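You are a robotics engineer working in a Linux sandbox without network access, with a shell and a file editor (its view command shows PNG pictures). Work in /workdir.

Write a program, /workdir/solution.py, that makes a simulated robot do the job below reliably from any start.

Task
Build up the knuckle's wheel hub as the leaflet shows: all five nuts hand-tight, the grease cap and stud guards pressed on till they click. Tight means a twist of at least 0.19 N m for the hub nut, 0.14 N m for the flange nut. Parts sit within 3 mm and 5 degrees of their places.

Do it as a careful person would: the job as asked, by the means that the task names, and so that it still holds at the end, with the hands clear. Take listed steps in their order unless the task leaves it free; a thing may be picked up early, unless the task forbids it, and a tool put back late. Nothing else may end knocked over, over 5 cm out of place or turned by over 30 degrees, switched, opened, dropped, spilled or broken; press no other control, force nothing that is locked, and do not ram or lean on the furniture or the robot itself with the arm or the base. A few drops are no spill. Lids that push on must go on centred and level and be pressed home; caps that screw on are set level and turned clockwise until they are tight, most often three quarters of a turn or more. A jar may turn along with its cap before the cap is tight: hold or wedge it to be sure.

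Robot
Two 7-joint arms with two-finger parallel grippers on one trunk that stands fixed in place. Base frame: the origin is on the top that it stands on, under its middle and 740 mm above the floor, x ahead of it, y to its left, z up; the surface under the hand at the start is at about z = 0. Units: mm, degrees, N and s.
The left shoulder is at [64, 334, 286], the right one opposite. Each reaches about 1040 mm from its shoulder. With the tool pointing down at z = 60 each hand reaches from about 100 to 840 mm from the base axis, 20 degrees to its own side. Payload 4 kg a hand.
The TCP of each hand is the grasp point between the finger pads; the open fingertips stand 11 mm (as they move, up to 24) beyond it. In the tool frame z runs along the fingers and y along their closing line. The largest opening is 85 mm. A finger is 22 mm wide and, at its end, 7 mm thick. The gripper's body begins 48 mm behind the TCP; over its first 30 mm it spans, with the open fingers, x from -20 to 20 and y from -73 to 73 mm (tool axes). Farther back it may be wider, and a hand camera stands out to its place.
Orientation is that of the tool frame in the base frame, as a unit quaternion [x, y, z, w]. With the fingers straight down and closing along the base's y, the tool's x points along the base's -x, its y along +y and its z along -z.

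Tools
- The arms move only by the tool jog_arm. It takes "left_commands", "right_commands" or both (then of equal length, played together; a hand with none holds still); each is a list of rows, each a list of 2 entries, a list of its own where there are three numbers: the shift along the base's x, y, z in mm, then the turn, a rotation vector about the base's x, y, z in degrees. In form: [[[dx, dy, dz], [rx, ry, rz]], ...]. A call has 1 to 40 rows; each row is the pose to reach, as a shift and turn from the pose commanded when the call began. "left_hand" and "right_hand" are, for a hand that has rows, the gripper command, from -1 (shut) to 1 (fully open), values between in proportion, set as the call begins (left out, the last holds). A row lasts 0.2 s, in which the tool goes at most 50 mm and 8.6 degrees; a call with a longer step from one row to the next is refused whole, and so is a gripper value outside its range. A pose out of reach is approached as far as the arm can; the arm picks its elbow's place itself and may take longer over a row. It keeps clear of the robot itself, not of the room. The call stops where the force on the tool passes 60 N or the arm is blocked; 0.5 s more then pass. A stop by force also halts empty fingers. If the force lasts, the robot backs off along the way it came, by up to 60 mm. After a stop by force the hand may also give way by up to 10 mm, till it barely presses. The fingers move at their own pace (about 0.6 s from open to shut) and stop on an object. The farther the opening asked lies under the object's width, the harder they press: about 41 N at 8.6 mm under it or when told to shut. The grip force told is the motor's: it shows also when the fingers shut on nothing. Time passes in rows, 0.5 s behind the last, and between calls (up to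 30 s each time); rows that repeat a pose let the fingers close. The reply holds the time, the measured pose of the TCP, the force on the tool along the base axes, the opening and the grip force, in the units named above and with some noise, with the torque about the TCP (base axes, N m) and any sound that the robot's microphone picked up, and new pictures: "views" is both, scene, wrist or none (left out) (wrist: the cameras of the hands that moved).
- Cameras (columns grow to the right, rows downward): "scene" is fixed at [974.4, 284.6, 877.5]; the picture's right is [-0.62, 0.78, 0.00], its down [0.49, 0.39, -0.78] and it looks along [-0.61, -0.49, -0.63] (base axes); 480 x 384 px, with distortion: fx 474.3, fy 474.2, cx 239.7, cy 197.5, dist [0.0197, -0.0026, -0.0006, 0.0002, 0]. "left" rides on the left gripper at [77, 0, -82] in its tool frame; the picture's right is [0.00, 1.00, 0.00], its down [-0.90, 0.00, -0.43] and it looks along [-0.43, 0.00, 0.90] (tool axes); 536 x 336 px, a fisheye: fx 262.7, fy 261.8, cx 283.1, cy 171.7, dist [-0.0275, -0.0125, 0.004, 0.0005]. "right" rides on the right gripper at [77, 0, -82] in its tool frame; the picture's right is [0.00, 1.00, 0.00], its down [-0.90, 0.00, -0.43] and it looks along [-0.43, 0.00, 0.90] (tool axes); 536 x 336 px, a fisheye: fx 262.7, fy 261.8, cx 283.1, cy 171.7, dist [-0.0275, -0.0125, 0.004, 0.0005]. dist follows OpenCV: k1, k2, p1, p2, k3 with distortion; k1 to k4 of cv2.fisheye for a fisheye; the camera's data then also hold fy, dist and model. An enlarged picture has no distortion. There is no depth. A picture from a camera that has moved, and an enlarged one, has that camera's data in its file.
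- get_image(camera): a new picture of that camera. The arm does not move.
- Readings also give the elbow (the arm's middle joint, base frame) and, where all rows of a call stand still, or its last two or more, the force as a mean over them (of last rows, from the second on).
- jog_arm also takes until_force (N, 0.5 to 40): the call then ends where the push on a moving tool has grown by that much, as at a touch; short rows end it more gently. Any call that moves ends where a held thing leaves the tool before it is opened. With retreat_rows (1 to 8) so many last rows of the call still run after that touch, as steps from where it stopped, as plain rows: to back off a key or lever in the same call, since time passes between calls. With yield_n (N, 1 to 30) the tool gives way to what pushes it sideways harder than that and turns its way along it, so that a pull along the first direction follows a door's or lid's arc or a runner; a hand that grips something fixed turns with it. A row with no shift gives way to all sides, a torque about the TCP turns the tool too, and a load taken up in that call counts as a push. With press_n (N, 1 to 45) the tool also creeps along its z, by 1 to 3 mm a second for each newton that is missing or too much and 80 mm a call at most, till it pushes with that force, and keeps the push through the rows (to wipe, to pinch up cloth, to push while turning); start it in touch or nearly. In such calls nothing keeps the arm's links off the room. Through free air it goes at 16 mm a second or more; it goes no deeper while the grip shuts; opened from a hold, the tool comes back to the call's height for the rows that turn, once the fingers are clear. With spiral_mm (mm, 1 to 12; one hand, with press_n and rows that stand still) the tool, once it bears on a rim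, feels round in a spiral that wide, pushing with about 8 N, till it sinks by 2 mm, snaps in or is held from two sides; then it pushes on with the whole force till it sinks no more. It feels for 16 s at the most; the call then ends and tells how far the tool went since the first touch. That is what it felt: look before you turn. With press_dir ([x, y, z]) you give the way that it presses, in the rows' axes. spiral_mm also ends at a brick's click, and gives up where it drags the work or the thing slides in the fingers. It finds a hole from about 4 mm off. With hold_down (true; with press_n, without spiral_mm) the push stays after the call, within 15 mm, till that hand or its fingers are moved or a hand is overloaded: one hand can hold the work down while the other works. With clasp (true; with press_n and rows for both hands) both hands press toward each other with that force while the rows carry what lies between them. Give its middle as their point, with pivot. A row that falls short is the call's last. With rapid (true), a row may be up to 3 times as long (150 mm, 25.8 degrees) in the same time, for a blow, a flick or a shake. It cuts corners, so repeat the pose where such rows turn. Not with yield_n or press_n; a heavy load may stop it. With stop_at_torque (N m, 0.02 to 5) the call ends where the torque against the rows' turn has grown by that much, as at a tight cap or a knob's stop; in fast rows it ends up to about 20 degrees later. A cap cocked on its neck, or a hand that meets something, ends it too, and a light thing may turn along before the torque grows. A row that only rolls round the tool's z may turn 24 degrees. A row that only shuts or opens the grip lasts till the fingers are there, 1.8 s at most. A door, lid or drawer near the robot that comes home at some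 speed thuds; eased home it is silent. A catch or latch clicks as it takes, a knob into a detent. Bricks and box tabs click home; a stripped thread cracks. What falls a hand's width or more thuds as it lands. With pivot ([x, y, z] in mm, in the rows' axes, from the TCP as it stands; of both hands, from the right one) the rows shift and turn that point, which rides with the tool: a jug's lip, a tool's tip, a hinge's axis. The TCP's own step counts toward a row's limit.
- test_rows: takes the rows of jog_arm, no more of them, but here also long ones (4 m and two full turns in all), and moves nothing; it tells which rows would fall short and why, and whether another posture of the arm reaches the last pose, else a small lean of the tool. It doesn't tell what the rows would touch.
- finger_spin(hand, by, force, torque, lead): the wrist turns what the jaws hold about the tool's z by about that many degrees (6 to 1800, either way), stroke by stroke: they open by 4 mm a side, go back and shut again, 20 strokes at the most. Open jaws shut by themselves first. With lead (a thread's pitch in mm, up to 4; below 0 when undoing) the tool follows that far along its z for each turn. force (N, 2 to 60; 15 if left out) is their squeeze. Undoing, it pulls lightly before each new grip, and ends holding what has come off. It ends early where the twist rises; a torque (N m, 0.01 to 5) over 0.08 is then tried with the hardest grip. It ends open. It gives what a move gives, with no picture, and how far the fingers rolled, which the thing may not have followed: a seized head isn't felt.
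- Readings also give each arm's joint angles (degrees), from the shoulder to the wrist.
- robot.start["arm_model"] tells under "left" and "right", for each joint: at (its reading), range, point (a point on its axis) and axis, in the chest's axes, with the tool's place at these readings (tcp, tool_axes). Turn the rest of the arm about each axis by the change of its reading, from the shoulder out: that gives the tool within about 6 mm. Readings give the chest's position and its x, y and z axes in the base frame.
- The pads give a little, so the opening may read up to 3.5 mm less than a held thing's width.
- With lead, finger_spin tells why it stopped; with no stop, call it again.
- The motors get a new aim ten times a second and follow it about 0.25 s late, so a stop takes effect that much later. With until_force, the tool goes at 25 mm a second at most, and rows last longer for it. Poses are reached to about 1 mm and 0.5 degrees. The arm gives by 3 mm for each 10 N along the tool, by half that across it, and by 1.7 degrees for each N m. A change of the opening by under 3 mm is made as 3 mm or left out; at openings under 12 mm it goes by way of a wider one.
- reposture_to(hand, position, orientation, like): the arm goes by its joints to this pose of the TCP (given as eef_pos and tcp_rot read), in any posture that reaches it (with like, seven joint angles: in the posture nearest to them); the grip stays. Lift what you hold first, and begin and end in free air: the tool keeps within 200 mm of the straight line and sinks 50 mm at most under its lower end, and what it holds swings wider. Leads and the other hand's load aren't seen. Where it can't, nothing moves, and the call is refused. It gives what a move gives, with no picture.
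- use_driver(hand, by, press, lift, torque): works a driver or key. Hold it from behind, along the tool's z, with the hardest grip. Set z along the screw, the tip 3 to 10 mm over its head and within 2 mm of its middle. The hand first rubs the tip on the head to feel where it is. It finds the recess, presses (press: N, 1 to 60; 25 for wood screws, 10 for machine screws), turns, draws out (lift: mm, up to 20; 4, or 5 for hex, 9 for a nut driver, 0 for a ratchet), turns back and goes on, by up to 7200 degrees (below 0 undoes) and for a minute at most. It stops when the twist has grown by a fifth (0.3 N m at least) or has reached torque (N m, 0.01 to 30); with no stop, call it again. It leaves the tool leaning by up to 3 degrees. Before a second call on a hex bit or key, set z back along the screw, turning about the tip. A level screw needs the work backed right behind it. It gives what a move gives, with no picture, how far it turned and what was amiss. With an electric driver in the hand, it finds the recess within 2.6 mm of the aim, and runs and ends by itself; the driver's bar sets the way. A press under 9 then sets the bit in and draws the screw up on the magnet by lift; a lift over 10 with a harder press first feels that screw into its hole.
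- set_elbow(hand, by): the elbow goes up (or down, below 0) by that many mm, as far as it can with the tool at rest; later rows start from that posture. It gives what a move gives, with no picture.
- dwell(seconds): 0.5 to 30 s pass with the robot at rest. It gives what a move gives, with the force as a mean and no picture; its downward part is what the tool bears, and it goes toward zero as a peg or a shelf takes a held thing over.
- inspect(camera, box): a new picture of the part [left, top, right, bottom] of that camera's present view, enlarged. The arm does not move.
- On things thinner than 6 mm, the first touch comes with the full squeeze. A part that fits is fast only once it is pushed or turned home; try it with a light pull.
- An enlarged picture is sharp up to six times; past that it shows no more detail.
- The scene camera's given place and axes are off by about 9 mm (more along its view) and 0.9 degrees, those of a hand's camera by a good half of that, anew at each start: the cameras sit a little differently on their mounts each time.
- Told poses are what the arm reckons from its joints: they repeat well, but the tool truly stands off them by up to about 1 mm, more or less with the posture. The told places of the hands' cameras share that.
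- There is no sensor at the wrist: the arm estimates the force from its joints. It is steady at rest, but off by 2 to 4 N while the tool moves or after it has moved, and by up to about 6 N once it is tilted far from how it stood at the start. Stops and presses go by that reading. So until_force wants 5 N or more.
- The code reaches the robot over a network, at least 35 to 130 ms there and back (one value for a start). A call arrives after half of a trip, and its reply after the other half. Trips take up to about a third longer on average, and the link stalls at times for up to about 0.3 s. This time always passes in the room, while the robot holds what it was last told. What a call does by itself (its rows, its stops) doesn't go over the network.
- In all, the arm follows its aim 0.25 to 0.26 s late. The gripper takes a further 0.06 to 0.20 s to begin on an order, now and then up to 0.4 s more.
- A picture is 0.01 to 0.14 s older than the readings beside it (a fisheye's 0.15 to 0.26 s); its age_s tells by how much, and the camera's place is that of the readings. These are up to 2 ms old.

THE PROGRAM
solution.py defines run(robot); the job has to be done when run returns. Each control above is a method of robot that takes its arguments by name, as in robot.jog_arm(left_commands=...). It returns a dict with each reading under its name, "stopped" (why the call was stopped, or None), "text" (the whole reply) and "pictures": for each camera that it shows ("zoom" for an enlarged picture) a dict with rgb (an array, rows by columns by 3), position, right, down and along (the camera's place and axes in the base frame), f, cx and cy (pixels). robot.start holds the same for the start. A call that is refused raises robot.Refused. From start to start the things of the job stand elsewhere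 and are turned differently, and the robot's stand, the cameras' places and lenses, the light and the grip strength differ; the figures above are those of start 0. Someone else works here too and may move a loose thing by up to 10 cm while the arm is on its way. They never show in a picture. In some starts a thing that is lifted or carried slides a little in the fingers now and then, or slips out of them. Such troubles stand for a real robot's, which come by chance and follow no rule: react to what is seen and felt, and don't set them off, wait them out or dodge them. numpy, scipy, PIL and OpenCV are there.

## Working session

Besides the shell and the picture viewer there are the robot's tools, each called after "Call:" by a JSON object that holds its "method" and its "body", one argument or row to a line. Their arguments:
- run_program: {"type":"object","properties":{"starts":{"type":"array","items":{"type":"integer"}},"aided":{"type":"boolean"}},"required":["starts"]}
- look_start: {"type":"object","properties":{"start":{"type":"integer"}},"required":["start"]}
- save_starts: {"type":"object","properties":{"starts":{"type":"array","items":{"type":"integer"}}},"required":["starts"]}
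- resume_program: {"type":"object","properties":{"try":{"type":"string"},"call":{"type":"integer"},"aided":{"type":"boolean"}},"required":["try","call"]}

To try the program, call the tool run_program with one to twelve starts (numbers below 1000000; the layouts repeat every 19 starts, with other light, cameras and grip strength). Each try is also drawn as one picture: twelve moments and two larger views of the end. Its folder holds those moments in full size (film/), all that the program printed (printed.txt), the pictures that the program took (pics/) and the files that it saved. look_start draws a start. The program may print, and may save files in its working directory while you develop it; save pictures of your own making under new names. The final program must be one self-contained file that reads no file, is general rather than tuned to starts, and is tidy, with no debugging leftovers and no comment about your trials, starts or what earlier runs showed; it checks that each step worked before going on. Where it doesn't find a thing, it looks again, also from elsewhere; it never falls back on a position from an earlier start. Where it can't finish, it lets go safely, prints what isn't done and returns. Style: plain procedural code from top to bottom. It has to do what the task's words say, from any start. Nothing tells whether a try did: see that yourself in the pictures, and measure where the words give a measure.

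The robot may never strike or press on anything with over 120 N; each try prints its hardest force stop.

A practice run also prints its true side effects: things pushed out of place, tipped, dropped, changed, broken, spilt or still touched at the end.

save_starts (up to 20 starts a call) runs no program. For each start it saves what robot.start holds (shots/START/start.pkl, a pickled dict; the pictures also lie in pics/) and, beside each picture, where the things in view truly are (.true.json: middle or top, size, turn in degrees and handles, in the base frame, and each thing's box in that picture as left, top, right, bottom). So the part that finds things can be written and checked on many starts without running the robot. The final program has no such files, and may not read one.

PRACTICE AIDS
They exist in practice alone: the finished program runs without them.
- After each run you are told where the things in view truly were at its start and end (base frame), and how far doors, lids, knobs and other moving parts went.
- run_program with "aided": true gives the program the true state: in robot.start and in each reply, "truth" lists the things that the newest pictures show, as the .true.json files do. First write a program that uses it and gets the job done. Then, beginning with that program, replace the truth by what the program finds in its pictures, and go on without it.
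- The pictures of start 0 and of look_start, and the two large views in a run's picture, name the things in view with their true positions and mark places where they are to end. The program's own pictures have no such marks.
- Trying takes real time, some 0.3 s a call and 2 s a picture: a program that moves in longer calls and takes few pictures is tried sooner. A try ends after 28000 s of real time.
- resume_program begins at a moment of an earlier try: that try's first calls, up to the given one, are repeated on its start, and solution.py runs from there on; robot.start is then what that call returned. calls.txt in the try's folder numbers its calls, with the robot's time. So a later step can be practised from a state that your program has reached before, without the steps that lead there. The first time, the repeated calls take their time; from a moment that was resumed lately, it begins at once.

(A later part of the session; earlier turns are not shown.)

```bash
cd /workdir; cat src/00_head* src/02_frames* src/05_shapes* src/07_models*
```

```text
import re
from itertools import product

import cv2
import numpy as np
from scipy.ndimage import binary_erosion
from scipy.optimize import least_squares
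from scipy.spatial import cKDTree
from scipy.spatial.distance import cdist
from scipy.spatial.transform import Rotation as Rot

X, Y, Z = np.eye(3)
FLIP = np.diag([1.0, -1.0, -1.0])

SHOULDER = {'left': np.array([60.0, 330.0, 285.7]), 'right': np.array([60.0, -330.0, 285.7])}
INWARD = {'left': -1, 'right': 1}
UPPER_ARM, FOREARM, WRIST_TO_TCP = 420.8, 314.4, 309.5
PERCH_HEIGHT = 454.0  # of the wrist over the shoulder
JOINT_LIMITS = np.array([175, 126, 175, 145, 175, 117, 175])

SPARE = 4.0  # kept free round the hand's body and the arm, unless nothing else helps
EASY, AWKWARD = 4.5, 30.0  # limits for the cost of a grasp

world = {'hand': 'right', 'spare': SPARE}
readings = {}
things = []
fitted = []

# ---------------------------------------------------------------- frames

def turn(axis, degrees):
    """Rotation matrix about an axis."""
    axis = np.asarray(axis, float)
    return Rot.from_rotvec(axis / np.linalg.norm(axis) * degrees, degrees=True).as_matrix()


def frame(place=(0, 0, 0), axes=np.eye(3)):
    pose = np.eye(4)
    pose[:3, :3], pose[:3, 3] = axes, place
    return pose


def upright(x, y, z=0.0, yaw=0.0):
    return frame([x, y, z], turn(Z, yaw))


def facing_down(yaw, lean=0.0):
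    """Tool axes with the camera toward yaw and the wrist leaning that way by lean."""
    return turn(Z, yaw) @ turn(Y, lean) @ FLIP


def shifted(pose, shift):
    return frame(pose[:3, 3] + shift, pose[:3, :3])


def placed(pose, points):
    return np.asarray(points, float) @ pose[:3, :3].T + pose[:3, 3]


def wrapped(degrees, period=360.0):
    return (degrees + period / 2) % period - period / 2


def heading(vector):
    return np.degrees(np.arctan2(vector[1], vector[0]))


def angle_between(a, b):
    return np.degrees(np.arctan2(np.linalg.norm(np.cross(a, b)), np.dot(a, b)))


def tipping(start, end):
    """The shortest rotation that takes one direction into another."""
    axis = np.cross(start, end)
    if np.linalg.norm(axis) < 1e-9:
        axis = np.cross(start, X if abs(start[0]) < 0.9 else Y)
    return turn(axis, angle_between(start, end))


def gap(a, b):
    """Distance and angle between two poses."""
    return np.linalg.norm(a[:3, 3] - b[:3, 3]), np.degrees(Rot.from_matrix(a[:3, :3].T @ b[:3, :3]).magnitude())


# ---------------------------------------------------------------- shapes

def lathe(profile, at=(0, 0)):
    """A round piece from (radius, height) pairs, bottom to top."""
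    radii, heights = np.array(profile, float).T
    return dict(at=np.array(at, float), radii=radii, heights=heights)


def rod(radius, low, high, at=(0, 0)):
    return lathe([(radius, low), (radius, high)], at)


def prism(corners, low, high):
    """An upright piece over the convex hull of the corners."""
    corners = cv2.convexHull(np.array(corners, np.float32))[:, 0].astype(float)
    sides = np.roll(corners, -1, 0) - corners
    normals = sides[:, ::-1] * [1, -1] / np.linalg.norm(sides, axis=1)[:, None]
    return dict(corners=corners, normals=normals, limits=(normals * corners).sum(1), heights=np.array([low, high], float))


def block(x0, x1, y0, y1, low, high):
    return prism([(x0, y0), (x1, y0), (x1, y1), (x0, y1)], low, high)


def circle(radius, count, at=(0, 0), first=0.0, span=None):
    angles = np.radians(first + (np.arange(count) * 360 / count if span is None else np.linspace(0, span, count)))
    return np.array(at) + radius * np.stack([np.cos(angles), np.sin(angles)], 1)


def four(x, y):
    return [(x, y), (-x, y), (-x, -y), (x, -y)]


def within(piece, points):
    z = points[..., 2]
    hit = (z >= piece['heights'][0]) & (z <= piece['heights'][-1])
    flat = points[hit][:, :2]
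    if 'radii' in piece:
        hit[hit] = np.hypot(*(flat - piece['at']).T) <= np.interp(z[hit], piece['heights'], piece['radii'])
    else:
        hit[hit] = (flat @ piece['normals'].T <= piece['limits']).all(1)
    return hit


def solid_at(shape, points):
    hit = np.any([within(piece, points) for piece in shape['pieces']], 0)
    for hole in shape['holes']:
        hit[hit] = ~within(hole, points[hit])
    return hit


def lumps_of(piece):
    """A piece as convex lumps, each given by its corners."""
    if 'radii' not in piece:
        return [np.array([(*c, z) for z in piece['heights'] for c in piece['corners']])]
    rims = [[(*c, z) for c in circle(r, 24, piece['at'])] for r, z in zip(piece['radii'], piece['heights'])]
    return [np.array(a + b) for a, b in zip(rims, rims[1:]) if a[0][2] < b[0][2]]


def lines_of(piece, spacing):
    """Points on the rims and corners of a piece, each with its tangent."""
    rows = []
    if 'radii' in piece:
        for radius, z in zip(piece['radii'], piece['heights']):
            rows += [(*(piece['at'] + radius * c), z, -c[1], c[0], 0)
                     for c in circle(1, max(16, int(2 * np.pi * radius / spacing)), first=z)]
        return np.array(rows)
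    low, high = piece['heights']
    for k, (a, b) in enumerate(zip(piece['corners'], np.roll(piece['corners'], -1, 0))):
        length = np.linalg.norm(b - a)
        count = max(1, round(length / spacing))
        rows += [(*(a + (b - a) * (i + 0.5) / count), z, *((b - a) / length), 0) for i in range(count) for z in (low, high)]
        if piece['normals'][k] @ piece['normals'][k - 1] < 0.8:
            rows += [(*a, z, 0, 0, 1) for z in np.arange(low + spacing / 2, high, spacing)]
    return np.array(rows)


def make_shape(pieces, holes=(), spacing=1.0, **facts):
    """A solid with its creases, and a cloud of points that fills it."""
    shape = dict(pieces=pieces, holes=holes, spacing=spacing, **facts)
    lines = np.vstack([lines_of(piece, spacing) for piece in [*pieces, *holes]])
    points, tangents = lines[:, :3], lines[:, 3:]
    across = np.cross(tangents, np.where(np.abs(tangents[:, 2:]) > 0.9, X, Z))
    ring = circle(1, 24, first=7.5)
    around = ring[:, :1, None] * across + ring[:, 1:, None] * np.cross(tangents, across)
    full = solid_at(shape, points + 0.15 * around)
    share = full.mean(0)
    crease = (share > 0.1) & (share < 0.9) & ((np.abs(share - 0.5) > 0.06) | (points[:, 2] == shape.get('seam')))
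    outward = (around * ~full[..., None]).sum(0)[crease]
    shape['creases'] = points[crease], tangents[crease], outward / np.linalg.norm(outward, axis=1)[:, None]
    shape['lumps'] = [lump for piece in pieces for lump in lumps_of(piece)]
    shape['hull'] = np.vstack(shape['lumps'])
    low, high = shape['hull'].min(0), shape['hull'].max(0)
    cell = np.minimum(np.minimum(4.0, 2 * spacing), (high - low) / 10)
    lattice = np.stack(np.meshgrid(*[np.arange(a + c / 2, b, c) for a, b, c in zip(low, high, cell)]), -1)
    inside = solid_at(shape, lattice)
    shape['filling'] = lattice[inside]
    skin = np.vstack([shape['creases'][0], lattice[inside & ~binary_erosion(inside)]])
    shape['skin'] = skin[np.unique(np.round(skin / (1.5 * spacing + 0.5)), axis=0, return_index=True)[1]]
    shape['painted'] = shape['filling'][shape['filling'][:, 2] > shape.get('bare', 0)]
    shape['middle'], shape['size'] = (low + high) / 2, high - low
    return shape


def edges_from(shape, eye):
    """The creases and outlines that an eye (in the shape's frame) sees, as points and tangents."""
    points, tangents, outward = ([part] for part in shape['creases'])
    for piece in shape['pieces']:
        if 'radii' not in piece:
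            continue
        toward = eye[:2] - piece['at']
        for k in np.flatnonzero(np.diff(piece['radii']) == 0):
            radius = piece['radii'][k]
            z = np.arange(piece['heights'][k] + shape['spacing'] / 2, piece['heights'][k + 1], shape['spacing'])
            if radius >= np.linalg.norm(toward):
                continue
            spread = np.degrees(np.arccos(radius / np.linalg.norm(toward)))
            for side in circle(1, 2, first=heading(toward) - spread, span=2 * spread):
                points.append(np.c_[np.tile(piece['at'] + radius * side, (len(z), 1)), z])
                tangents.append(np.tile(Z, (len(z), 1)))
                outward.append(np.tile([*side, 0], (len(z), 1)))
    points, tangents, outward = np.vstack(points), np.vstack(tangents), np.vstack(outward)
    rays = (eye - points) / np.linalg.norm(eye - points, axis=1)[:, None]
    steps = np.r_[np.geomspace(0.3, 10, 16), np.arange(13, 0.8 * np.linalg.norm(shape['size']), 3)]
    seen = ~solid_at(shape, points + 0.12 * outward + steps[:, None, None] * rays).any(0)
    seen &= (np.abs((rays * tangents).sum(1)) < 0.97) & (points[:, 2] >= shape.get('sunk', -1))
    return points[seen], tangents[seen]

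# ---------------------------------------------------------------- the things of the job

def eared(radius, ears, ear_radius, root, low, high):
    """A round flange with tapering ears."""
    return [rod(radius, low, high)] + [
        prism([*circle(ear_radius, 20, at), *circle(root, 2, first=heading(at) + 90)], low, high) for at in ears]


def hexagon(across_flats, low, high, at=(0, 0), first=0.0):
    return prism(circle(across_flats / np.sqrt(3), 6, at, first), low, high)


def mirrored(corners, low, high):
    return prism(corners + [(-x, y) for x, y in corners], low, high)


def bolted(half_x, half_y):
    """The foot plate of a fixture with its two bolts."""
    return [block(-half_x, half_x, -half_y, half_y, 0, 4)] + [rod(5.4, 4, 8, (0, s * (half_y - 7.6))) for s in (1, -1)]


STUDS = four(36, 43)
WHEEL_STUDS = four(34.6, 34.6)
EARS = [(90, 66), (90, -62)]

# A part's frame has z along its axis, pointing up once it is fitted. "rests" are the tilts at which it can lie
# on the bench; "period" is the turn after which it looks the same (0 for round parts).
SHAPES = {
    'bush': make_shape(
        [lathe([(4.6, 0), (5.6, 1), (5.6, 20), (10, 20), (10, 29.2), (9.2, 30)])], [rod(3.2, 0, 30)],
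        colour='gold', rests=(0, 78, 90, 180), period=0),
    'sensor': make_shape(
        [lathe([(3.7, 0), (3.7, 14), (8, 14), (8, 26.4), (6, 28), (6, 38)])], [rod(3.8, 30, 38)],
        colour='blue', bare=14, rests=(0, 90, 180), period=0),
    'shield': make_shape(
        [rod(68, 0, 2), prism([(0, 0), *circle(99.2, 33, first=50, span=160)], 0, 16)],
        [rod(39, 0, 2), rod(96.8, 2, 16)] + [rod(5.7, 0, 2, at[::-1]) for at in STUDS], 2.5,
        colour='grey', rests=(0,), period=360),
    'bearing': make_shape(
        [lathe([(31, 0), (31, 25.3), (26, 25.3), (26, 43), (25.2, 44), (21.7, 44), (21.7, 47.2), (21.1, 48)])]
        + eared(39, [at[::-1] for at in STUDS], 12, 24, 25.3, 30.6),
        [rod(18.5, 0, 48)] + [rod(5.7, 25.3, 30.6, at[::-1]) for at in STUDS], 2.0,
        colour='grey', rests=(0, 180), period=180),
    'flange nut': make_shape(
        [lathe([(10.5, 0), (10.5, 0.5), (8.4, 2.4)]), hexagon(16.6, 1.5, 13, first=30)], [rod(6, 0, 13)],
        colour='grey', rests=(0, 90, 180), period=60),
    'seal': make_shape([rod(28.5, 0, 8)], [rod(22, 0, 8)], 2.0, colour='red', rests=(0, 18), period=0),
    'hub': make_shape(
        [lathe([(18, 0), (18, 48), (23, 48), (23, 61.7), (22.2, 62.5), (19, 62.5), (19, 66)])]
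        + eared(30.1, WHEEL_STUDS, 10.4, 19.8, 48, 54.4) + [lathe([(6, 54), (6, 74.4), (4.6, 76.2)], at) for at in WHEEL_STUDS],
        [rod(11.5, 0, 64.3), rod(17.2, 64.3, 66)], 2.0, colour='grey', rests=(0, 57, 180), period=90),
    'washer': make_shape([rod(16, 0, 3)], [rod(8.5, 0, 3)], 1.5, colour='bright', rests=(0, 22), period=0),
    'hub nut': make_shape([hexagon(24, 0, 13, first=30)], [rod(8.6, 0, 13)], colour='gold', rests=(0, 90), period=60),
    'cap': make_shape(
        [lathe([(21.6, 0), (21.6, 21), (20, 24)])], [rod(19.6, 0, 20)], 1.5, colour='grey', rests=(0, 90, 180), period=0),
    'guard': make_shape(
        [lathe([(8.55, 0), (8.55, 22.1), (8.55, 23.9), (7.45, 25.1)])], [lathe([(7.1, 0), (6.15, 1), (6.15, 22)])],
        colour='yellow', seam=22.1, rests=(0, 90, 180), period=0),
    'hub holder': make_shape(
        [block(-28, 28, -28, 28, 4, 28)] + bolted(28, 44), [rod(19.3, 4, 28)], 2.0,
        colour='grey', rests=(0,), period=180),
    'rack': make_shape(
        [block(-13, 13, -60, 60, 4, 27)] + bolted(13, 76), [rod(5.5, 7, 27, (0, y)) for y in (-42, 0, 42)], 2.0,
        colour='grey', rests=(0,), period=180),
    'washer rest': make_shape(
        [block(-15, 15, -7, 7, 4, 12)] + bolted(17.5, 24), [], 1.5,
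        colour='grey', rests=(0,), period=180),
}
NUTS = ('flange nut', 'hub nut')
FIXTURES = ('hub holder', 'rack', 'washer rest')
BORE_LEVEL, REST_LEVEL = 4.0, 12.0
SHELVES = {'hub holder': (BORE_LEVEL, 20), 'washer rest': (REST_LEVEL, 13)}  # height and radius on which a part rests

SPINDLE = make_shape([lathe([(11, 232), (11, 271), (8, 275.8), (8, 290.3), (6.6, 292)])]
                     + [lathe([(5, 232), (5, 250.2), (3.6, 252)], at) for at in STUDS])
PLATE = make_shape([block(-190, 68, -139, 126, 0, 10)], spacing=3.0)
KNUCKLE = make_shape(
    [rod(7, 10, 16, (x, y)) for x in (-178, 57) for y in (-126, 113)]
    + [rod(25, 10, 150), rod(15, 10, 165, (25, -115)), block(-58, 58, 68, 110, 10, 42), rod(60, 226, 229),
       mirrored([(14, 129), (30, 122), (42, 95), (42, 55)], 40, 80), mirrored([(30, 120), (47, 106), (52, 30)], 80, 104),
       mirrored([(42, 113), (55, 95), (56, 20)], 104, 135), mirrored([(48, 105), (57, 90), (60, 0)], 135, 170),
       prism([(-56, 94), (56, 94), (80, 50), (80, -60), (55, -80), (-66, -80), (-75, -20)], 150, 224),
       prism([(-149, -62), (-149, -100), (-60, -85), (-60, 5)], 150, 195),
       prism([(-112, -48), (-100, -74), (-60, -80), (-60, 0)], 195, 214),
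       prism([(-40, -85), (55, -75), (50, -143), (5, -143)], 160, 216)]
    + [rod(16, 186, 224, at) for at in EARS], spacing=3.0)
TRUNK = make_shape(
    [rod(54, 0, 85), block(-110, 76, -37, 37, 80, 108), rod(25, 100, 800, (8, 0))]
    + [lathe([(48, 0), (48, 150), (72, 210), (72, 340)], at[:2]) for at in SHOULDER.values()], spacing=4.0)
IDLE_ARM = make_shape([rod(70, 55, 300)], spacing=12.0)

# How a part is held: the height of the fingertips on it from above, the height at which it is held from the side,
# its width, and the places (x, y, turn of the hand).
ALL_ROUND = [(0, 0, yaw) for yaw in range(0, 360, 15)]
GRIPS = {
    'bush': (16, 27, 20, ALL_ROUND),
    'sensor': (14.5, 22, 16, ALL_ROUND),
    'shield': (3.5, 11, 3, [(*at, heading(at) + side) for at in circle(98, 7, first=85, span=90) for side in (90, -90)]),
    'bearing': (32, 39, 52, ALL_ROUND),
    'flange nut': (2.5, 9, 19, ALL_ROUND),
    'seal': (1.0, 5, 57, ALL_ROUND),
    'hub': (38, 30, 62, ALL_ROUND),
    'washer': (-2, 0, 32, ALL_ROUND),
    'hub nut': (2, 9, 26, ALL_ROUND),
    'cap': (3, 14, 43, ALL_ROUND),
    'guard': (3, 15, 17, ALL_ROUND),
}
LEDGES = {'bush': 20, 'washer': 3.4}  # how low the fingertips can go on a seated part, where it is less than in its grip
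PINCH = 13
BENCH = np.array([[-50.0, -990.0], [512.0, 390.0]])


def tip_reach(width):
    """How far the fingertips stand beyond the TCP at this opening."""
    return 24.2 - 0.94 * (57.15 - np.sqrt(57.15 ** 2 - (width / 2 - 4.9) ** 2))


def gripper_boxes(width):
    """The hand as boxes in the tool frame: low and high corners."""
    half, tip = width / 2, tip_reach(width)
    finger = [(11, half, half + 7, tip - 38, tip), (11, half, half + 13.5, tip - 46, tip - 6),
              (15, half - 1, half + 26, tip - 50, tip - 39), (16, half - 1, min(half + 43, 74), tip - 66, tip - 45),
              (20, half - 1, min(half + 58, 74), -80, tip - 64)]
    boxes = [[(-x, min(s * a, s * b), low), (x, max(s * a, s * b), high)] for x, a, b, low, high in finger for s in (1, -1)]
    return np.array(boxes + [[(-20, -45, -102), (20, 45, -48)], [(-56, -20, -125), (-20, 20, -84)],
                             [(30, -24, -130), (101, 24, -84)], [(30, -48, -180), (82, 48, -148)]])
```

```bash
cd /workdir; cat src/10_motion* src/20_camera* src/30_knuckle*
```

```text
# ---------------------------------------------------------------- moving the working arm

def act(control, **arguments):
    reply = getattr(world['robot'], control)(**arguments)
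    readings.update(reply)
    for sound in re.findall('snap|click|pop', ' '.join(re.findall('heard:.*', reply['text']))):
        world['clicked'] = sound != 'pop'
    return reply


def reading(name):
    return readings[world['hand'] + '_' + name]


def tool():
    return frame(reading('eef_pos'), Rot.from_quat(reading('tcp_rot')).as_matrix())


def shoulder():
    return SHOULDER[world['hand']]


def wrist_of(pose):
    return pose[:3, 3] - WRIST_TO_TCP * pose[:3, 2]


def elbow_of(pose):
    """Where the elbow is when it is up."""
    reach = wrist_of(pose) - shoulder()
    length = min(np.linalg.norm(reach), UPPER_ARM + FOREARM - 1)
    lift = np.degrees(np.arccos((UPPER_ARM ** 2 + length ** 2 - FOREARM ** 2) / (2 * UPPER_ARM * length)))
    return shoulder() + UPPER_ARM * turn(np.cross(reach, Z), lift) @ reach / np.linalg.norm(reach)


def joints_for(pose):
    """Joint angles with the elbow up, and the least room to a joint limit in degrees."""
    side = INWARD[world['hand']]
    reach = wrist_of(pose) - shoulder()
    if not 200 < np.linalg.norm(reach) < UPPER_ARM + FOREARM - 12:
        return None, -90.0
    upper = elbow_of(pose) - shoulder()
    swing, bend = heading(reach), angle_between(upper, reach - upper)
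    pitch = angle_between(Z, reach) - angle_between(upper, reach)
    rest = (turn(Z, swing) @ turn(Y, pitch + bend)).T @ pose[:3, :3] @ turn(Z, 180)
    twist = wrapped(heading(rest[:, 2]), 180.0)
    rest = turn(Z, -twist) @ rest
    nod = np.degrees(np.arctan2(rest[0, 2], rest[2, 2]))
    roll = heading((turn(Y, -nod) @ rest)[:, 0])
    angles = np.array([side * swing, pitch, 0, bend, -side * twist, nod, -side * roll])
    return angles, min(np.min(JOINT_LIMITS - np.abs(angles)), nod - 12)


def arm_terms(pose):
    """A pose as the arm sees it: swing, reach and height of the wrist, lean and roll of the tool."""
    reach = wrist_of(pose) - shoulder()
    swing = heading(reach)
    axes = turn(Z, -swing) @ pose[:3, :3]
    lean = tipping(-Z, axes[:, 2])
    return np.array([swing, np.hypot(*reach[:2]), reach[2], *Rot.from_matrix(lean).as_rotvec()[:2],
                     heading((lean.T @ axes)[:, 0])])


def pose_from(terms):
    axes = turn(Z, terms[0]) @ Rot.from_rotvec([terms[3], terms[4], 0]).as_matrix() @ facing_down(terms[5])
    wrist = shoulder() + turn(Z, terms[0]) @ [terms[1], 0, terms[2]]
    return frame(wrist + WRIST_TO_TCP * axes[:, 2], axes)


def perch(pose):
    """The upright pose above everything from which the tool comes down to this one."""
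    swing, reach, _, _, _, roll = arm_terms(pose)
    side = INWARD[world['hand']]
    return pose_from([side * min(side * swing, 66), np.clip(reach, 250, 470), PERCH_HEIGHT, 0, 0, np.clip(roll, -160, 160)])


def parking():
    return pose_from([-55 * INWARD[world['hand']], 265, PERCH_HEIGHT, 0, 0, 0])


def line(start, end, step=40.0):
    """Poses along the straight way from start to end."""
    distance, angle = gap(start, end)
    count = int(max(1, np.ceil(distance / step), np.ceil(angle / 7)))
    spin = Rot.from_matrix(end[:3, :3] @ start[:3, :3].T).as_rotvec()
    return [frame(start[:3, 3] + (end[:3, 3] - start[:3, 3]) * k / count,
                  Rot.from_rotvec(spin * k / count).as_matrix() @ start[:3, :3]) for k in range(1, count + 1)]


def arc(start, end, step=40.0, straight=False):
    """Poses round the shoulder, or straight, from start to end; the last joint never passes its limit."""
    a, b = arm_terms(start), arm_terms(end)
    count = len(line(start, end, step))
    while True:
        poses = [start] + [pose_from(a + (b - a) * k / count) for k in range(1, count + 1)]
        if straight:
            poses = [frame(at, pose[:3, :3]) for at, pose in zip(np.linspace(start[:3, 3], end[:3, 3], count + 1), poses)]
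        excess = (np.array([gap(p, q) for p, q in zip(poses, poses[1:])]) / [1.1 * step, 7.7]).max()
        if excess <= 1:
            return poses[1:]
        count = int(np.ceil(count * excess))


def rows_for(start, poses):
    return [[(pose[:3, 3] - start[:3, 3]).tolist(),
             Rot.from_matrix(pose[:3, :3] @ start[:3, :3].T).as_rotvec(degrees=True).tolist()] for pose in poses]


def follow(poses, width=None, **options):
    """Takes the tool through the poses, with the jaws at that width. Gives why it stopped, or None."""
    if width is not None:
        options[world['hand'] + '_hand'] = float(np.clip(width / 42.5 - 1, -1, 1))
    start = tool()
    poses = line(start, poses[0]) + list(poses[1:])
    for first in range(0, len(poses), 40):
        part = poses[first:first + 40]
        if act('jog_arm', **{world['hand'] + '_commands': rows_for(start, part)}, **options)['stopped']:
            break
        start = part[-1]
    return readings['stopped']


def arrive(poses, width=None, within=1.5):
    """Follows a way through free air, and makes sure that the tool got to its end. Turning the tool makes
    the elbow sag, so the way is taken in legs, with the elbow raised again before each."""
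    turned = np.cumsum([gap(a, b)[1] for a, b in zip([tool()] + poses, poses)])
    legs = (turned / (turned[-1] + 1) * np.ceil((turned[-1] + 1) / 50)).astype(int)
    for leg in np.unique(legs):
        if np.linalg.norm(reading('elbow') - elbow_of(tool())) > 70:
            act('set_elbow', hand=world['hand'], by=200)
        stopped = follow([pose for pose, number in zip(poses, legs) if number == leg], width)
        if stopped:
            break
    for _ in range(2):
        distance, angle = gap(tool(), poses[-1])
        if stopped or distance > 25 or max(distance, 2 * angle) < within:
            break
        stopped = follow(poses[-1:] * 2)
    if stopped or gap(tool(), poses[-1])[0] > 6:
        raise RuntimeError(stopped or 'the hand fell short of its aim')


def set_jaws(width):
    follow([tool()], width)


def reposture(pose):
    act('reposture_to', hand=world['hand'], position=pose[:3, 3].tolist(),
        orientation=Rot.from_matrix(pose[:3, :3]).as_quat().tolist(), like=joints_for(pose)[0].tolist())


def ahead(way, pose):
    """The rest of a way, from its pose nearest to this one."""
    return way[int(np.argmin([sum(gap(pose, other)) for other in way])):]


def index_at(way, distance):
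    """The first pose of a way that lies so far from its low end."""
    return next(k for k, pose in enumerate(way) if gap(pose, way[0])[0] > distance)


def leave():
    """Goes back up the way by which the tool came down. A way runs from its low end to a perch."""
    rest = ahead(world['way'], tool())[1:] if world['way'] else []
    if rest:
        arrive(rest, within=5)


def swing_to(pose):
    """Goes to another perch. Long swings go by the joints, which keeps the elbow up."""
    leave()
    start, end = arm_terms(tool()), arm_terms(pose)
    count = int(abs(end[0] - start[0]) / 65) + 1
    if abs(end[0] - start[0]) > 25 or abs(reading('joint angles')[2]) > 12:
        for k in range(1, count + 1):
            reposture(pose_from(start + (end - start) * k / count))
    if max(gap(tool(), pose)) > 3:
        arrive(arc(tool(), pose), within=5)


def change_hand(hand):
    """Parks the working arm, and goes on with this one."""
    if hand != world['hand']:
        swing_to(parking())
        world['hand'] = hand
        world['way'] = []


def enter(way, end=0, width=None, within=1.5):
    """Comes down a way as far as its pose with that index."""
    swing_to(way[-1])
    world['way'] = way
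    arrive(way[end:][::-1], width, within)


def visit(pose):
    """Goes to a pose high over the bench."""
    enter([pose] + arc(pose, perch(pose)), within=5)

# ---------------------------------------------------------------- the hand's camera

def project(view, points):
    local = (points - view['pose'][:3, 3]) @ view['pose'][:3, :3]
    return view['centre'] + view['f'] * local[..., :2] / np.maximum(local[..., 2:], 1.0)


def outline_mask(view, point_sets, grow=2):
    mask = np.zeros(view['rgb'].shape[:2], np.uint8)
    for points in point_sets:
        pixels = (8 * np.clip(project(view, points), -3000, 3000)).round().astype(np.int32)
        cv2.fillConvexPoly(mask, cv2.convexHull(pixels), 1, shift=3)
    return cv2.dilate(mask, np.ones((2 * grow + 1,) * 2)) > 0


def shape_mask(view, shape, pose, grow=2):
    return outline_mask(view, [placed(pose, corners) for corners in shape['lumps']], grow)


def aim_view(view):
    """Sets the camera's pose from the mount, and masks the fingers."""
    view['pose'] = view['tool'] @ world['mount']
    corners = [[(x, y, z) for x in box[:, 0] for y in box[:, 1] for z in box[:, 2]]
               for box in gripper_boxes(view['opening'])[:11]]
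    view['fingers'] = outline_mask(view, [placed(view['tool'], box) for box in corners])


def make_view(picture, pose, width):
    tone = np.log(picture['rgb'].astype(np.float32) + 16)
    view = dict(rgb=picture['rgb'], tone=cv2.GaussianBlur(tone, (0, 0), 0.9), f=picture['f'],
                centre=np.array([picture['cx'], picture['cy']]), tool=pose, opening=width)
    aim_view(view)
    return view


def lookup(image, pixels, outside):
    column, row = np.round(pixels[..., 0]).astype(int), np.round(pixels[..., 1]).astype(int)
    inside = (column >= 2) & (row >= 2) & (column < image.shape[1] - 2) & (row < image.shape[0] - 2)
    return np.where(inside, image[row * inside, column * inside], outside)


def visible_edges(view, shape, pose, hidden):
    """The edges of a shape that show in a view, in the shape's frame, and their share of all that face it."""
    points, tangents = edges_from(shape, placed(np.linalg.inv(pose), view['pose'][:3, 3]))
    shown = ~lookup(hidden, project(view, placed(pose, points)), True)
    return points[shown], tangents[shown], shown.mean() if len(shown) else 0.0


def edge_pulls(view, pose, points, tangents, reach):
    """For each edge point: how far across the nearest edge of the picture lies (pixels), how much that
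    counts, and how the point's pixel moves with a shift of the point."""
    spots = placed(pose, points)
    pixels = project(view, spots)
    slopes = np.stack([(project(view, spots + 0.01 * axis) - pixels) / 0.01 for axis in (X, Y, Z)], 2)
    along = np.einsum('nij,nj->ni', slopes, tangents @ pose[:3, :3].T)
    normal = along[:, ::-1] * [1, -1] / np.linalg.norm(along, axis=1)[:, None]
    offsets = np.arange(-reach - 1, reach + 1.01, 0.5)
    probes = (pixels[:, None] + offsets[:, None] * normal[:, None]).astype(np.float32)
    sideways = (1.5 * normal[:, None, ::-1] * [1, -1]).astype(np.float32)
    tones = sum(cv2.remap(view['tone'], probes + k * sideways, None, cv2.INTER_LINEAR, borderMode=cv2.BORDER_REPLICATE)
                for k in (-1, 0, 1)) / 3
    steep = np.linalg.norm(tones[:, 2:] - tones[:, :-2], axis=2)
    before, here, after = steep[:, :-2], steep[:, 1:-1], steep[:, 2:]
    offsets = offsets[2:-2]
    merit = ((here >= before) & (here > after)) * np.minimum(here / 0.06, 1) * np.exp(-(offsets / reach) ** 2)
    best, rows = merit.argmax(1), np.arange(len(spots))
    before, here, after = before[rows, best], here[rows, best], after[rows, best]
    fine = np.clip((before - after) / (2 * (before - 2 * here + after) - 1e-9), -1, 1)
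    weight = (merit[rows, best] > 0) * np.clip((here - 0.015) / 0.05, 0, 1)
    return offsets[best] + 0.5 * fine, weight, np.einsum('ni,nij->nj', normal, slopes)


def nudged(pose, step, centre):
    """The pose after a small shift and a small turn (radians) about a centre."""
    spin = Rot.from_rotvec(step[3:]).as_matrix()
    return frame(centre + step[:3] + spin @ (pose[:3, 3] - centre), spin @ pose[:3, :3])


def fit(view, shape, pose, play, hidden, reach=2.5, axes=np.eye(3)):
    """Moves a shape onto its edges in the view. Play is how far it may be off, along and about the axes
    (mm, degrees); reach is how far edges are sought (mm). Gives the pose and the share of edges that agree."""
    scale = view['f'] / np.linalg.norm(placed(pose, shape['middle']) - view['pose'][:3, 3])
    freedom = np.kron(np.eye(2), axes) * np.r_[play[:3], np.radians(play[3:])]
    moved = np.zeros(6)
    for turn_count, pixels in enumerate(np.geomspace(max(reach * scale, 2.0), 1.5, 8)):
        if turn_count % 3 == 0:
            points, tangents, _ = visible_edges(view, shape, pose, hidden)
        if len(points) < 12:
            return pose, 0.0
        centre = placed(pose, shape['middle'])
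        pull, weight, slope = edge_pulls(view, pose, points, tangents, np.ceil(2 * pixels) / 2)
        rows = np.c_[slope, np.cross(placed(pose, points) - centre, slope)] @ freedom
        step = np.zeros(6)
        for _ in range(4):
            trust = 0.15 * weight / (1 + ((pull - rows @ step) / (0.4 * pixels)) ** 2)
            step = np.linalg.solve(rows.T @ (rows * trust[:, None]) + np.eye(6), rows.T @ (trust * pull) - moved)
        moved += step
        pose = nudged(pose, freedom @ step, centre)
    return pose, float(np.mean(weight * np.exp(-0.5 * (pull - rows @ step) ** 2)))


def grain(view):
    """The direction of the picture's edges as a double angle, as long as the edge is strong (1 at most)."""
    if 'grain' not in view:
        dx, dy = (cv2.Sobel(view['tone'], cv2.CV_32F, *order, scale=1 / 8) for order in ((1, 0), (0, 1)))
        energy = cv2.GaussianBlur(np.dstack([(dx * dx - dy * dy).sum(2), (2 * dx * dy).sum(2)]), (0, 0), 0.8)
        size = np.linalg.norm(energy, axis=2) + 1e-9
        view['grain'] = (energy[..., 0] + 1j * energy[..., 1]) / size * np.clip((np.sqrt(size) - 0.01) / 0.04, 0, 1)
    return view['grain']


def sweep(view, shape, pose, shifts, hidden, spins=((0, 0, 0),), keep=20):
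    """Tries a pose at many shifts and small turns (rotation vectors); gives the best poses and their scores."""
    centre, middle = shifts.mean(0), placed(pose, shape['middle'])
    points, tangents = edges_from(shape, placed(np.linalg.inv(shifted(pose, centre)), view['pose'][:3, 3]))
    chosen = np.random.default_rng(0).permutation(len(points))[:144]
    spins = np.radians(spins)
    turns = Rot.from_rotvec(spins).as_matrix().transpose(0, 2, 1)
    points = middle + (placed(pose, points[chosen]) - middle) @ turns
    along = project(view, points + centre + tangents[chosen] @ pose[:3, :3].T @ turns) - project(view, points + centre)
    wanted = -np.exp(-2j * np.arctan2(along[..., 1], along[..., 0]))
    field = np.where(hidden, np.nan, grain(view))
    spin, shift = np.divmod(np.arange(len(spins) * len(shifts)), len(shifts))
    total = np.zeros(len(spin))
    for first in range(0, len(chosen), 16):
        found = lookup(field, project(view, points[spin, first:first + 16] + shifts[shift, None]), np.nan)
        agree = np.maximum((found * wanted[spin, first:first + 16]).real, 0) ** 2 / (np.abs(found) + 1e-6)
        total += np.nan_to_num(agree, nan=0.25).sum(1)
        best = np.argsort(-total)[:max(keep, len(total) // 3)]
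        spin, shift, total = spin[best], shift[best], total[best]
    return ([nudged(pose, np.r_[shifts[j], spins[i]], middle) for i, j in zip(spin[:keep], shift[:keep])],
            total[:keep] / len(chosen))


def grid(centre, half, step):
    span = np.arange(-(half // step), half // step + 1) * step
    return np.stack(np.meshgrid(centre[0] + span, centre[1] + span, [0.0]), -1).reshape(-1, 3)


def camera_pose(aim, distance, axes, ray=(-0.3, 0.0, 0.954)):
    """The tool's pose from which the camera sees a point at that distance, along that ray of the tool."""
    return frame(aim - axes @ (world['mount'][:3, 3] + distance * np.array(ray)), axes)


def box_round(points, pose, least=30):
    """The part of the fisheye picture that holds the points."""
    lens = world['lens']
    local = placed(np.linalg.inv(pose @ world['mount']), points)
    off = np.hypot(local[:, 0], local[:, 1]) + 1e-9
    angle = np.arctan2(off, local[:, 2])
    bent = angle * np.polyval([*lens['dist'][::-1], 1], angle ** 2)
    pixels = [lens['cx'], lens['cy']] + local[:, :2] * (bent / off)[:, None] * [lens['f'], lens['fy']]
    size = np.array(lens['rgb'].shape[1::-1])
    low, high = np.clip(pixels.min(0), 0, size), np.clip(pixels.max(0), 0, size)
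    half = np.maximum((high - low) / 2, least)
    centre = np.clip((low + high) / 2, half, size - half)
    return [int(v) for v in (*(centre - half), *(centre + half))]


def look(points=None, box=None):
    """An enlarged picture of the right hand's camera that holds the points."""
    reply = act('inspect', camera='right', box=box or box_round(np.asarray(points), tool()))
    return make_view(reply['pictures']['zoom'], tool(), reading('opening'))


# ---------------------------------------------------------------- finding the knuckle, and the camera's true mount

# The hand's turn and lean, the camera's distance, and the ray of the tool along which the spindle shows.
KNUCKLE_VIEWS = [(-100, 0, 190, (-0.3, 0, 0.954)), (-30, 0, 260, (0, 0.45, 0.893)), (0, 0, 190, (-0.33, 0, 0.944)),
                 (0, 0, 260, (0, -0.45, 0.893)), (60, 20, 200, (-0.3, 0, 0.954)), (140, 0, 190, (-0.3, 0, 0.954))]


def spot_knuckle(view):
    """The pose of the knuckle by its spindle and studs, or None."""
    camera = view['pose']
    below = camera[:3, 3] + camera[:3, :3] @ [*((268 - view['centre']) / view['f']), 1] * (camera[2, 3] - 260)
    guesses = []
    for yaw in range(-12, 13, 3):
        poses, scores = sweep(view, SPINDLE, upright(0, 0, 0, yaw), grid(below, 130, 1.2), view['fingers'])
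        guesses += [(scores[k], poses[k]) for k in (0, 5)]
    fits = [fit(view, SPINDLE, pose, [4, 4, 6, 1, 1, 2], view['fingers'])
            for _, pose in sorted(guesses, key=lambda guess: -guess[0])[:5]]
    pose, agreement = max(fits, key=lambda result: result[1])
    return pose if agreement > 0.4 else None


def solve_mount(sightings, knuckle):
    """The camera's mount and the knuckle's pose that explain all sightings (tool pose, knuckle in the camera)."""
    def guess(x):
        return (world['mount'] @ frame(x[:3], Rot.from_rotvec(x[3:6], degrees=True).as_matrix()),
                upright(knuckle[0, 3] + x[6], knuckle[1, 3] + x[7], x[8], heading(knuckle[:3, 0]) + x[9]))

    def misses(x):
        mount, pose = guess(x)
        errors = [np.linalg.inv(pose) @ hand @ mount @ seen for hand, seen in sightings]
        return np.concatenate([np.r_[(placed(e, 260 * Z) - 260 * Z) / [0.4, 0.4, 0.6],
                                     Rot.from_matrix(e[:3, :3]).as_rotvec(degrees=True) / [0.2, 0.2, 0.1]]
                               for e in errors] + [x / [6, 6, 6, 1, 1, 1, 20, 20, 0.3, 3]])

    return guess(least_squares(misses, np.zeros(10), loss='soft_l1').x)


def find_knuckle():
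    """Finds the knuckle, and from several views of its spindle the camera's true mount."""
    for x, y in ((310, -255), (310, -410), (310, -100), (430, -300), (310, -560)):
        visit(frame([x, y, 470], facing_down(0)))
        first = look(box=[153, 0, 413, 215])
        knuckle = spot_knuckle(first)
        if knuckle is not None:
            break
    else:
        raise RuntimeError('the knuckle is not to be seen')
    sightings = [(first['tool'], np.linalg.inv(first['pose']) @ knuckle)]
    for yaw, lean, distance, ray in KNUCKLE_VIEWS:
        pose = camera_pose(placed(knuckle, 260 * Z), distance, facing_down(yaw, lean), ray)
        arrive(arc(tool(), pose) + [pose] * 2, within=5)
        view = look(placed(knuckle, SPINDLE['hull'] * [1.25, 1.25, 1]))
        seen = sweep(view, SPINDLE, knuckle, grid([0, 0], 16, 0.6), view['fingers'])[0][0]
        for reach in (3, 1):
            seen, agreement = fit(view, SPINDLE, seen, [4, 4, 6, 1, 1, 1], view['fingers'], reach)
        if agreement > 0.3:
            sightings.append((view['tool'], np.linalg.inv(view['pose']) @ seen))
            world['mount'], knuckle = solve_mount(sightings, knuckle)
    if len(sightings) < 4:
        raise RuntimeError('the spindle does not show clearly enough')
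    world['knuckle'] = knuckle
    return first
```

```bash
cd /workdir; cat src/35_finding*
```

```text
# ---------------------------------------------------------------- finding the loose things

LARGE = ('shield', 'bearing', 'hub')
SEARCHES = [('grey', LARGE), ('grey', ('cap', 'flange nut') + FIXTURES), ('bright', ('washer',)),
            ('gold', ('bush', 'hub nut', 'guard')), ('red', ('seal',)), ('blue', ('sensor',))]


def bench_under(view, pixels):
    """Where the rays through the pixels meet the bench."""
    camera = view['pose']
    rays = np.concatenate([(pixels - view['centre']) / view['f'], np.ones_like(pixels[..., :1])], -1) @ camera[:3, :3].T
    return camera[:2, 3] + rays[..., :2] * camera[2, 3] / np.maximum(-rays[..., 2:], 0.3)


def pixels_of(view):
    rows, columns = view['rgb'].shape[:2]
    return np.stack(np.meshgrid(np.arange(columns), np.arange(rows)), -1).astype(float)


def hues(view):
    """Redness, yellowness and brightness of each pixel."""
    return view['tone'] @ np.array([[1, 0, 1 / 3], [-1, 1, 1 / 3], [0, -1, 1 / 3]], np.float32)


def blocked(view):
    """The pixels in which the bench is out of sight for good."""
    spots = bench_under(view, pixels_of(view))
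    beyond = ((spots < BENCH[0]) | (spots > BENCH[1])).any(2)
    bodies = [(KNUCKLE, world['knuckle']), (SPINDLE, world['knuckle']), (TRUNK, np.eye(4))]
    bodies += [(SHAPES[part['kind']], part['pose']) for part in fitted]
    return np.any([beyond, view['fingers']] + [shape_mask(view, *body) for body in bodies], 0)


def learn_wood(view):
    """Takes the bench's colour as the measure for all other colours."""
    world['wood'] = np.median(hues(view)[~blocked(view) & ~shape_mask(view, PLATE, world['knuckle'])], 0)


def colours(view):
    if 'colours' not in view:
        red, yellow, bright = (hues(view) - world['wood']).transpose(2, 0, 1)
        grey = (yellow < -0.09) & (yellow > -0.45) & (red > -0.3)
        view['colours'] = {'grey': grey, 'bright': grey & (bright > -0.22),
                           'gold': (yellow > 0.13) & (red < 0.35), 'yellow': yellow > 0.4,
                           'red': (red > 0.2) & (yellow < 0.2), 'blue': yellow < -0.42, 'glare': bright > 0.18}
    return view['colours']


def resting_axes(shape, tilt):
    """The ways in which a thing can lie at a tilt, in steps fine enough for matching its outline."""
    period = shape['period'] if tilt % 180 == 0 else 360
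    count = max(1, round(period / np.clip(700 / shape['size'].max(), 6, 20)))
    return [turn(Z, yaw) @ turn(Y, tilt) for yaw in np.linspace(0, period, count, False)]


def laid(shape, axes, spot, level):
    """The pose of a thing that rests at that level with its middle over the spot."""
    return frame([*(spot - (axes @ shape['middle'])[:2]), level - (shape['hull'] @ axes[2]).min()], axes)


def end_for_end(shape, pose):
    return pose @ frame(shape['size'][2] * Z, FLIP)


def stencil(shape, pose, eye, cell):
    """The thing's outline as the eye sees it on the bench, weighted against a band round it, and its corner."""
    points = placed(pose, np.vstack([shape['painted'], shape['skin'][shape['skin'][:, 2] >= shape.get('bare', 0)]]))
    flat = eye[:2] + (points[:, :2] - eye[:2]) * eye[2] / (eye[2] - points[:, 2:])
    corner = flat.min(0) - 2 * cell
    cells = np.round((flat - corner) / cell).astype(int)
    inner = np.zeros(cells.max(0) + 3, np.uint8)
    inner[cells[:, 0], cells[:, 1]] = 1
    inner = cv2.morphologyEx(inner, cv2.MORPH_CLOSE, np.ones((3, 3)))
    band = cv2.dilate(inner, np.ones((5, 5))) - inner
    return (inner / inner.sum() - band / band.sum()).astype(np.float32), corner


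def likeness(view, shape, axes, spot, level, signs, cell, half):
    """The pose within half of the spot whose outline best matches the signed colour mask, and how well (up to 1)."""
    eye = view['pose'][:3, 3]
    pose = laid(shape, axes, spot, level)
    weights, corner = stencil(shape, pose, eye, cell)
    count = int(half / cell)
    low = corner - count * cell
    to_view = np.array([[view['f'], 0, view['centre'][0]], [0, view['f'], view['centre'][1]], [0, 0, 1]]) @ view['pose'][:3, :3].T
    patch = cv2.warpPerspective(signs, to_view @ np.c_[cell * Y, cell * X, [*low, 0] - eye],
                                (weights.shape[1] + 2 * count, weights.shape[0] + 2 * count), flags=cv2.WARP_INVERSE_MAP | 1)
    scores = cv2.matchTemplate(patch, weights, cv2.TM_CCORR)
    best = np.array(np.unravel_index(scores.argmax(), scores.shape))
    shrink = 1 - placed(pose, shape['middle'])[2] / eye[2]
    return shifted(pose, [*((best - count) * cell * shrink), 0]), float(scores.max())


def level_at(spot):
    """The height on which a thing with its middle over the spot rests."""
    for thing in things:
        level, radius = SHELVES.get(thing['kind'], (0, 0))
        if np.linalg.norm(thing['pose'][:2, 3] - spot) < radius:
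            return level
    return 10.0 * solid_at(PLATE, placed(np.linalg.inv(world['knuckle']), [[*spot, 5]]))[0]


def level_under(thing):
    return level_at(placed(thing['pose'], SHAPES[thing['kind']]['middle'])[:2])


def outline_match(view, shape, pose, hidden):
    """How well the thing's colour fills its outline and ends there, up to 1."""
    scale = view['f'] / np.linalg.norm(placed(pose, shape['middle']) - view['pose'][:3, 3])
    lumps = [placed(pose, lump) for lump in shape['lumps'] if lump[:, 2].max() > shape.get('bare', 0)]
    band = outline_mask(view, lumps, int(1 + 2.5 * scale)) & ~outline_mask(view, lumps, 1) & ~hidden
    colour = colours(view)[shape['colour']]
    unknown = hidden | colours(view)['glare'] & ~colour
    filled = lookup(np.where(unknown, np.nan, colour), project(view, placed(pose, shape['painted'])), np.nan)
    return np.nansum(filled) / (np.isfinite(filled).sum() + 1) - (colour & band).sum() / (band.sum() + 1)


def share_in_sight(view, shape, pose, hidden):
    return 1 - lookup(hidden, project(view, placed(pose, shape['filling'][::5])), True).mean()


def snapped(view, shape, pose, hidden):
    """The pose nearby, shifted and turned a little, at which the edges of a large thing agree best."""
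    side = np.cross(Z, pose[:3, 2])
    tilts = (-10, -5, 0, 5, 10) if np.linalg.norm(side) > 0.2 else (0,)
    spins = [yaw * Z + 0.8 * tilt * side + roll * pose[:3, 2] for yaw in (-8, -4, 0, 4, 8) for tilt in tilts for roll in tilts]
    return sweep(view, shape, pose, grid([0, 0], 10, 1.25), hidden, spins)[0][0]


def examine(view, kind, pose, hidden):
    """Fits a resting thing to the view. Its score is about 1.6 where it is right and under 1.25 where it is wrong."""
    shape = SHAPES[kind]
    tilt = angle_between(pose[:3, 2], Z)
    play = [4, 4, 4, 8, 8, 10] if 5 < tilt < 175 else [4, 4, 0.2 if kind in FIXTURES else 2, 0.3, 0.3, 10]
    pose, agreement = fit(view, shape, pose, play, hidden, 3.0)
    shown = share_in_sight(view, shape, pose, hidden)
    distance = np.linalg.norm(placed(pose, shape['middle']) - view['pose'][:3, 3])
    outline = outline_match(view, shape, pose, hidden)
    return dict(kind=kind, pose=pose, score=agreement + outline - 0.08 * (tilt > 5), outline=outline,
                shown=shown, sharpness=shown ** 3 / distance)


def guesses_for(view, kind, blob, hidden):
    """The likeliest poses of a thing of that kind in a blob of its colour, one or two for each way to rest."""
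    shape, eye = SHAPES[kind], view['pose'][:3, 3]
    spots = bench_under(view, np.argwhere(blob)[:, ::-1].astype(float))
    extent = np.ptp(spots, axis=0).max()
    if extent < 0.6 * shape['size'][:2].max():
        return []
    spot = eye[:2] + ((spots.min(0) + spots.max(0)) / 2 - eye[:2]) * (1 - shape['size'][2] / 2 / eye[2])
    cell = max(1.5, shape['size'].max() / 40)
    signs = np.where(hidden, 0, (blob & colours(view)[shape['colour']]) - 0.5).astype(np.float32)
    signs = cv2.GaussianBlur(signs, (0, 0), 0.3 * cell * view['f'] / eye[2])
    guesses = []
    for tilt in shape['rests']:
        rough = [likeness(view, shape, axes, spot, 0.0, signs, cell, extent / 2) for axes in resting_axes(shape, tilt)]
        for pose, _ in sorted(rough, key=lambda guess: -guess[1])[:3]:
            middle = placed(pose, shape['middle'])[:2]
            guesses.append(likeness(view, shape, pose[:3, :3], middle, level_at(middle) * (kind in GRIPS), signs, cell, 10))
    best = max(score for _, score in guesses)
    poses = [pose for pose, score in guesses if score > max(0.38, best - 0.15)]
    poses += [end_for_end(shape, pose) for pose in poses if kind == 'guard']
    return [snapped(view, shape, pose, hidden) for pose in poses] if kind in LARGE + FIXTURES else poses


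def blobs_of(view, colour, hidden):
    mask = cv2.morphologyEx((colours(view)[colour] & ~hidden).astype(np.uint8), cv2.MORPH_OPEN, np.ones((4, 4)))
    count, labels, sizes, _ = cv2.connectedComponentsWithStats(cv2.dilate(mask, np.ones((3, 3))))
    least = 130 * (view['f'] / view['pose'][2, 3]) ** 2
    return [labels == k for k in range(1, count) if sizes[k, cv2.CC_STAT_AREA] > least]


def explain(view, blob, kinds, hidden, rivals=()):
    """The thing that accounts for most of a blob, or None."""
    found = [examine(view, kind, pose, hidden) for kind in kinds for pose in guesses_for(view, kind, blob, hidden)]
    return max([thing for thing in [*found, *rivals] if thing['score'] > 1.3 and thing['shown'] > 0.6], default=None,
               key=lambda thing: (thing['score'] - 1.2) * thing['shown']
               * np.sqrt(shape_mask(view, SHAPES[thing['kind']], thing['pose']).sum()))


def forget(thing):
    things[:] = [other for other in things if other is not thing]


def top_of(thing):
    return placed(thing['pose'], SHAPES[thing['kind']]['hull'])[:, 2].max()


def overlap(thing, other):
    """The share of a thing that lies inside another one."""
    points = placed(np.linalg.inv(other['pose']) @ thing['pose'], SHAPES[thing['kind']]['filling'][::5])
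    return solid_at(SHAPES[other['kind']], points).mean()


def covered(view, kinds):
    """What is out of sight or already accounted for, when things of these kinds are sought."""
    hidden = view['blocked'].copy()
    for thing in things:
        if thing['kind'] in LARGE + kinds or not (kinds == LARGE or thing['kind'] in FIXTURES + ('washer',)):
            hidden |= shape_mask(view, SHAPES[thing['kind']], thing['pose'])
    return hidden


def check_known(view):
    """Drops the things that are no longer where they were, and looks anew at those that now show more sharply."""
    hidden = view['blocked']
    for thing in sorted(things, key=top_of, reverse=True):
        shape = SHAPES[thing['kind']]
        if share_in_sight(view, shape, thing['pose'], hidden) > 0.75:
            starts = [thing['pose']] + sweep(view, shape, thing['pose'], grid([0, 0], 5, 0.5), hidden, keep=1)[0]
            again = max((examine(view, thing['kind'], pose, hidden) for pose in starts), key=lambda seen: seen['score'])
            sharper = again['sharpness'] > 1.1 * thing['sharpness']
            if again['score'] < (0.8 if thing['kind'] in FIXTURES else 1.1) and (sharper or again['outline'] < 0.25):
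                forget(thing)
                continue
            if sharper or again['score'] > thing['score'] + 0.15:
                kinds = next(kinds for _, kinds in SEARCHES if thing['kind'] in kinds)
                blob = shape_mask(view, shape, again['pose'], 8) & ~hidden
                thing.update(explain(view, blob, kinds, hidden, [again]) or {})
        mouths = [placed(thing['pose'], lumps_of(hole)[0][24:]) for hole in shape['holes'] if thing['kind'] in FIXTURES]
        hidden = hidden | shape_mask(view, SHAPES[thing['kind']], thing['pose']) & ~outline_mask(view, mouths, 0)


def take_stock(view):
    """Brings the list of things up to date with a view."""
    view['blocked'] = blocked(view)
    check_known(view)
    for colour, kinds in SEARCHES:
        blobs = blobs_of(view, colour, covered(view, kinds))
        while blobs:
            blob = blobs.pop()
            thing = explain(view, blob, kinds, covered(view, kinds))
            if thing and all(overlap(thing, other) < 0.25 or other['score'] < thing['score'] for other in things):
                things[:] = [other for other in things if overlap(other, thing) < 0.25] + [thing]
                blobs += blobs_of(view, colour, covered(view, kinds) | ~blob)
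```

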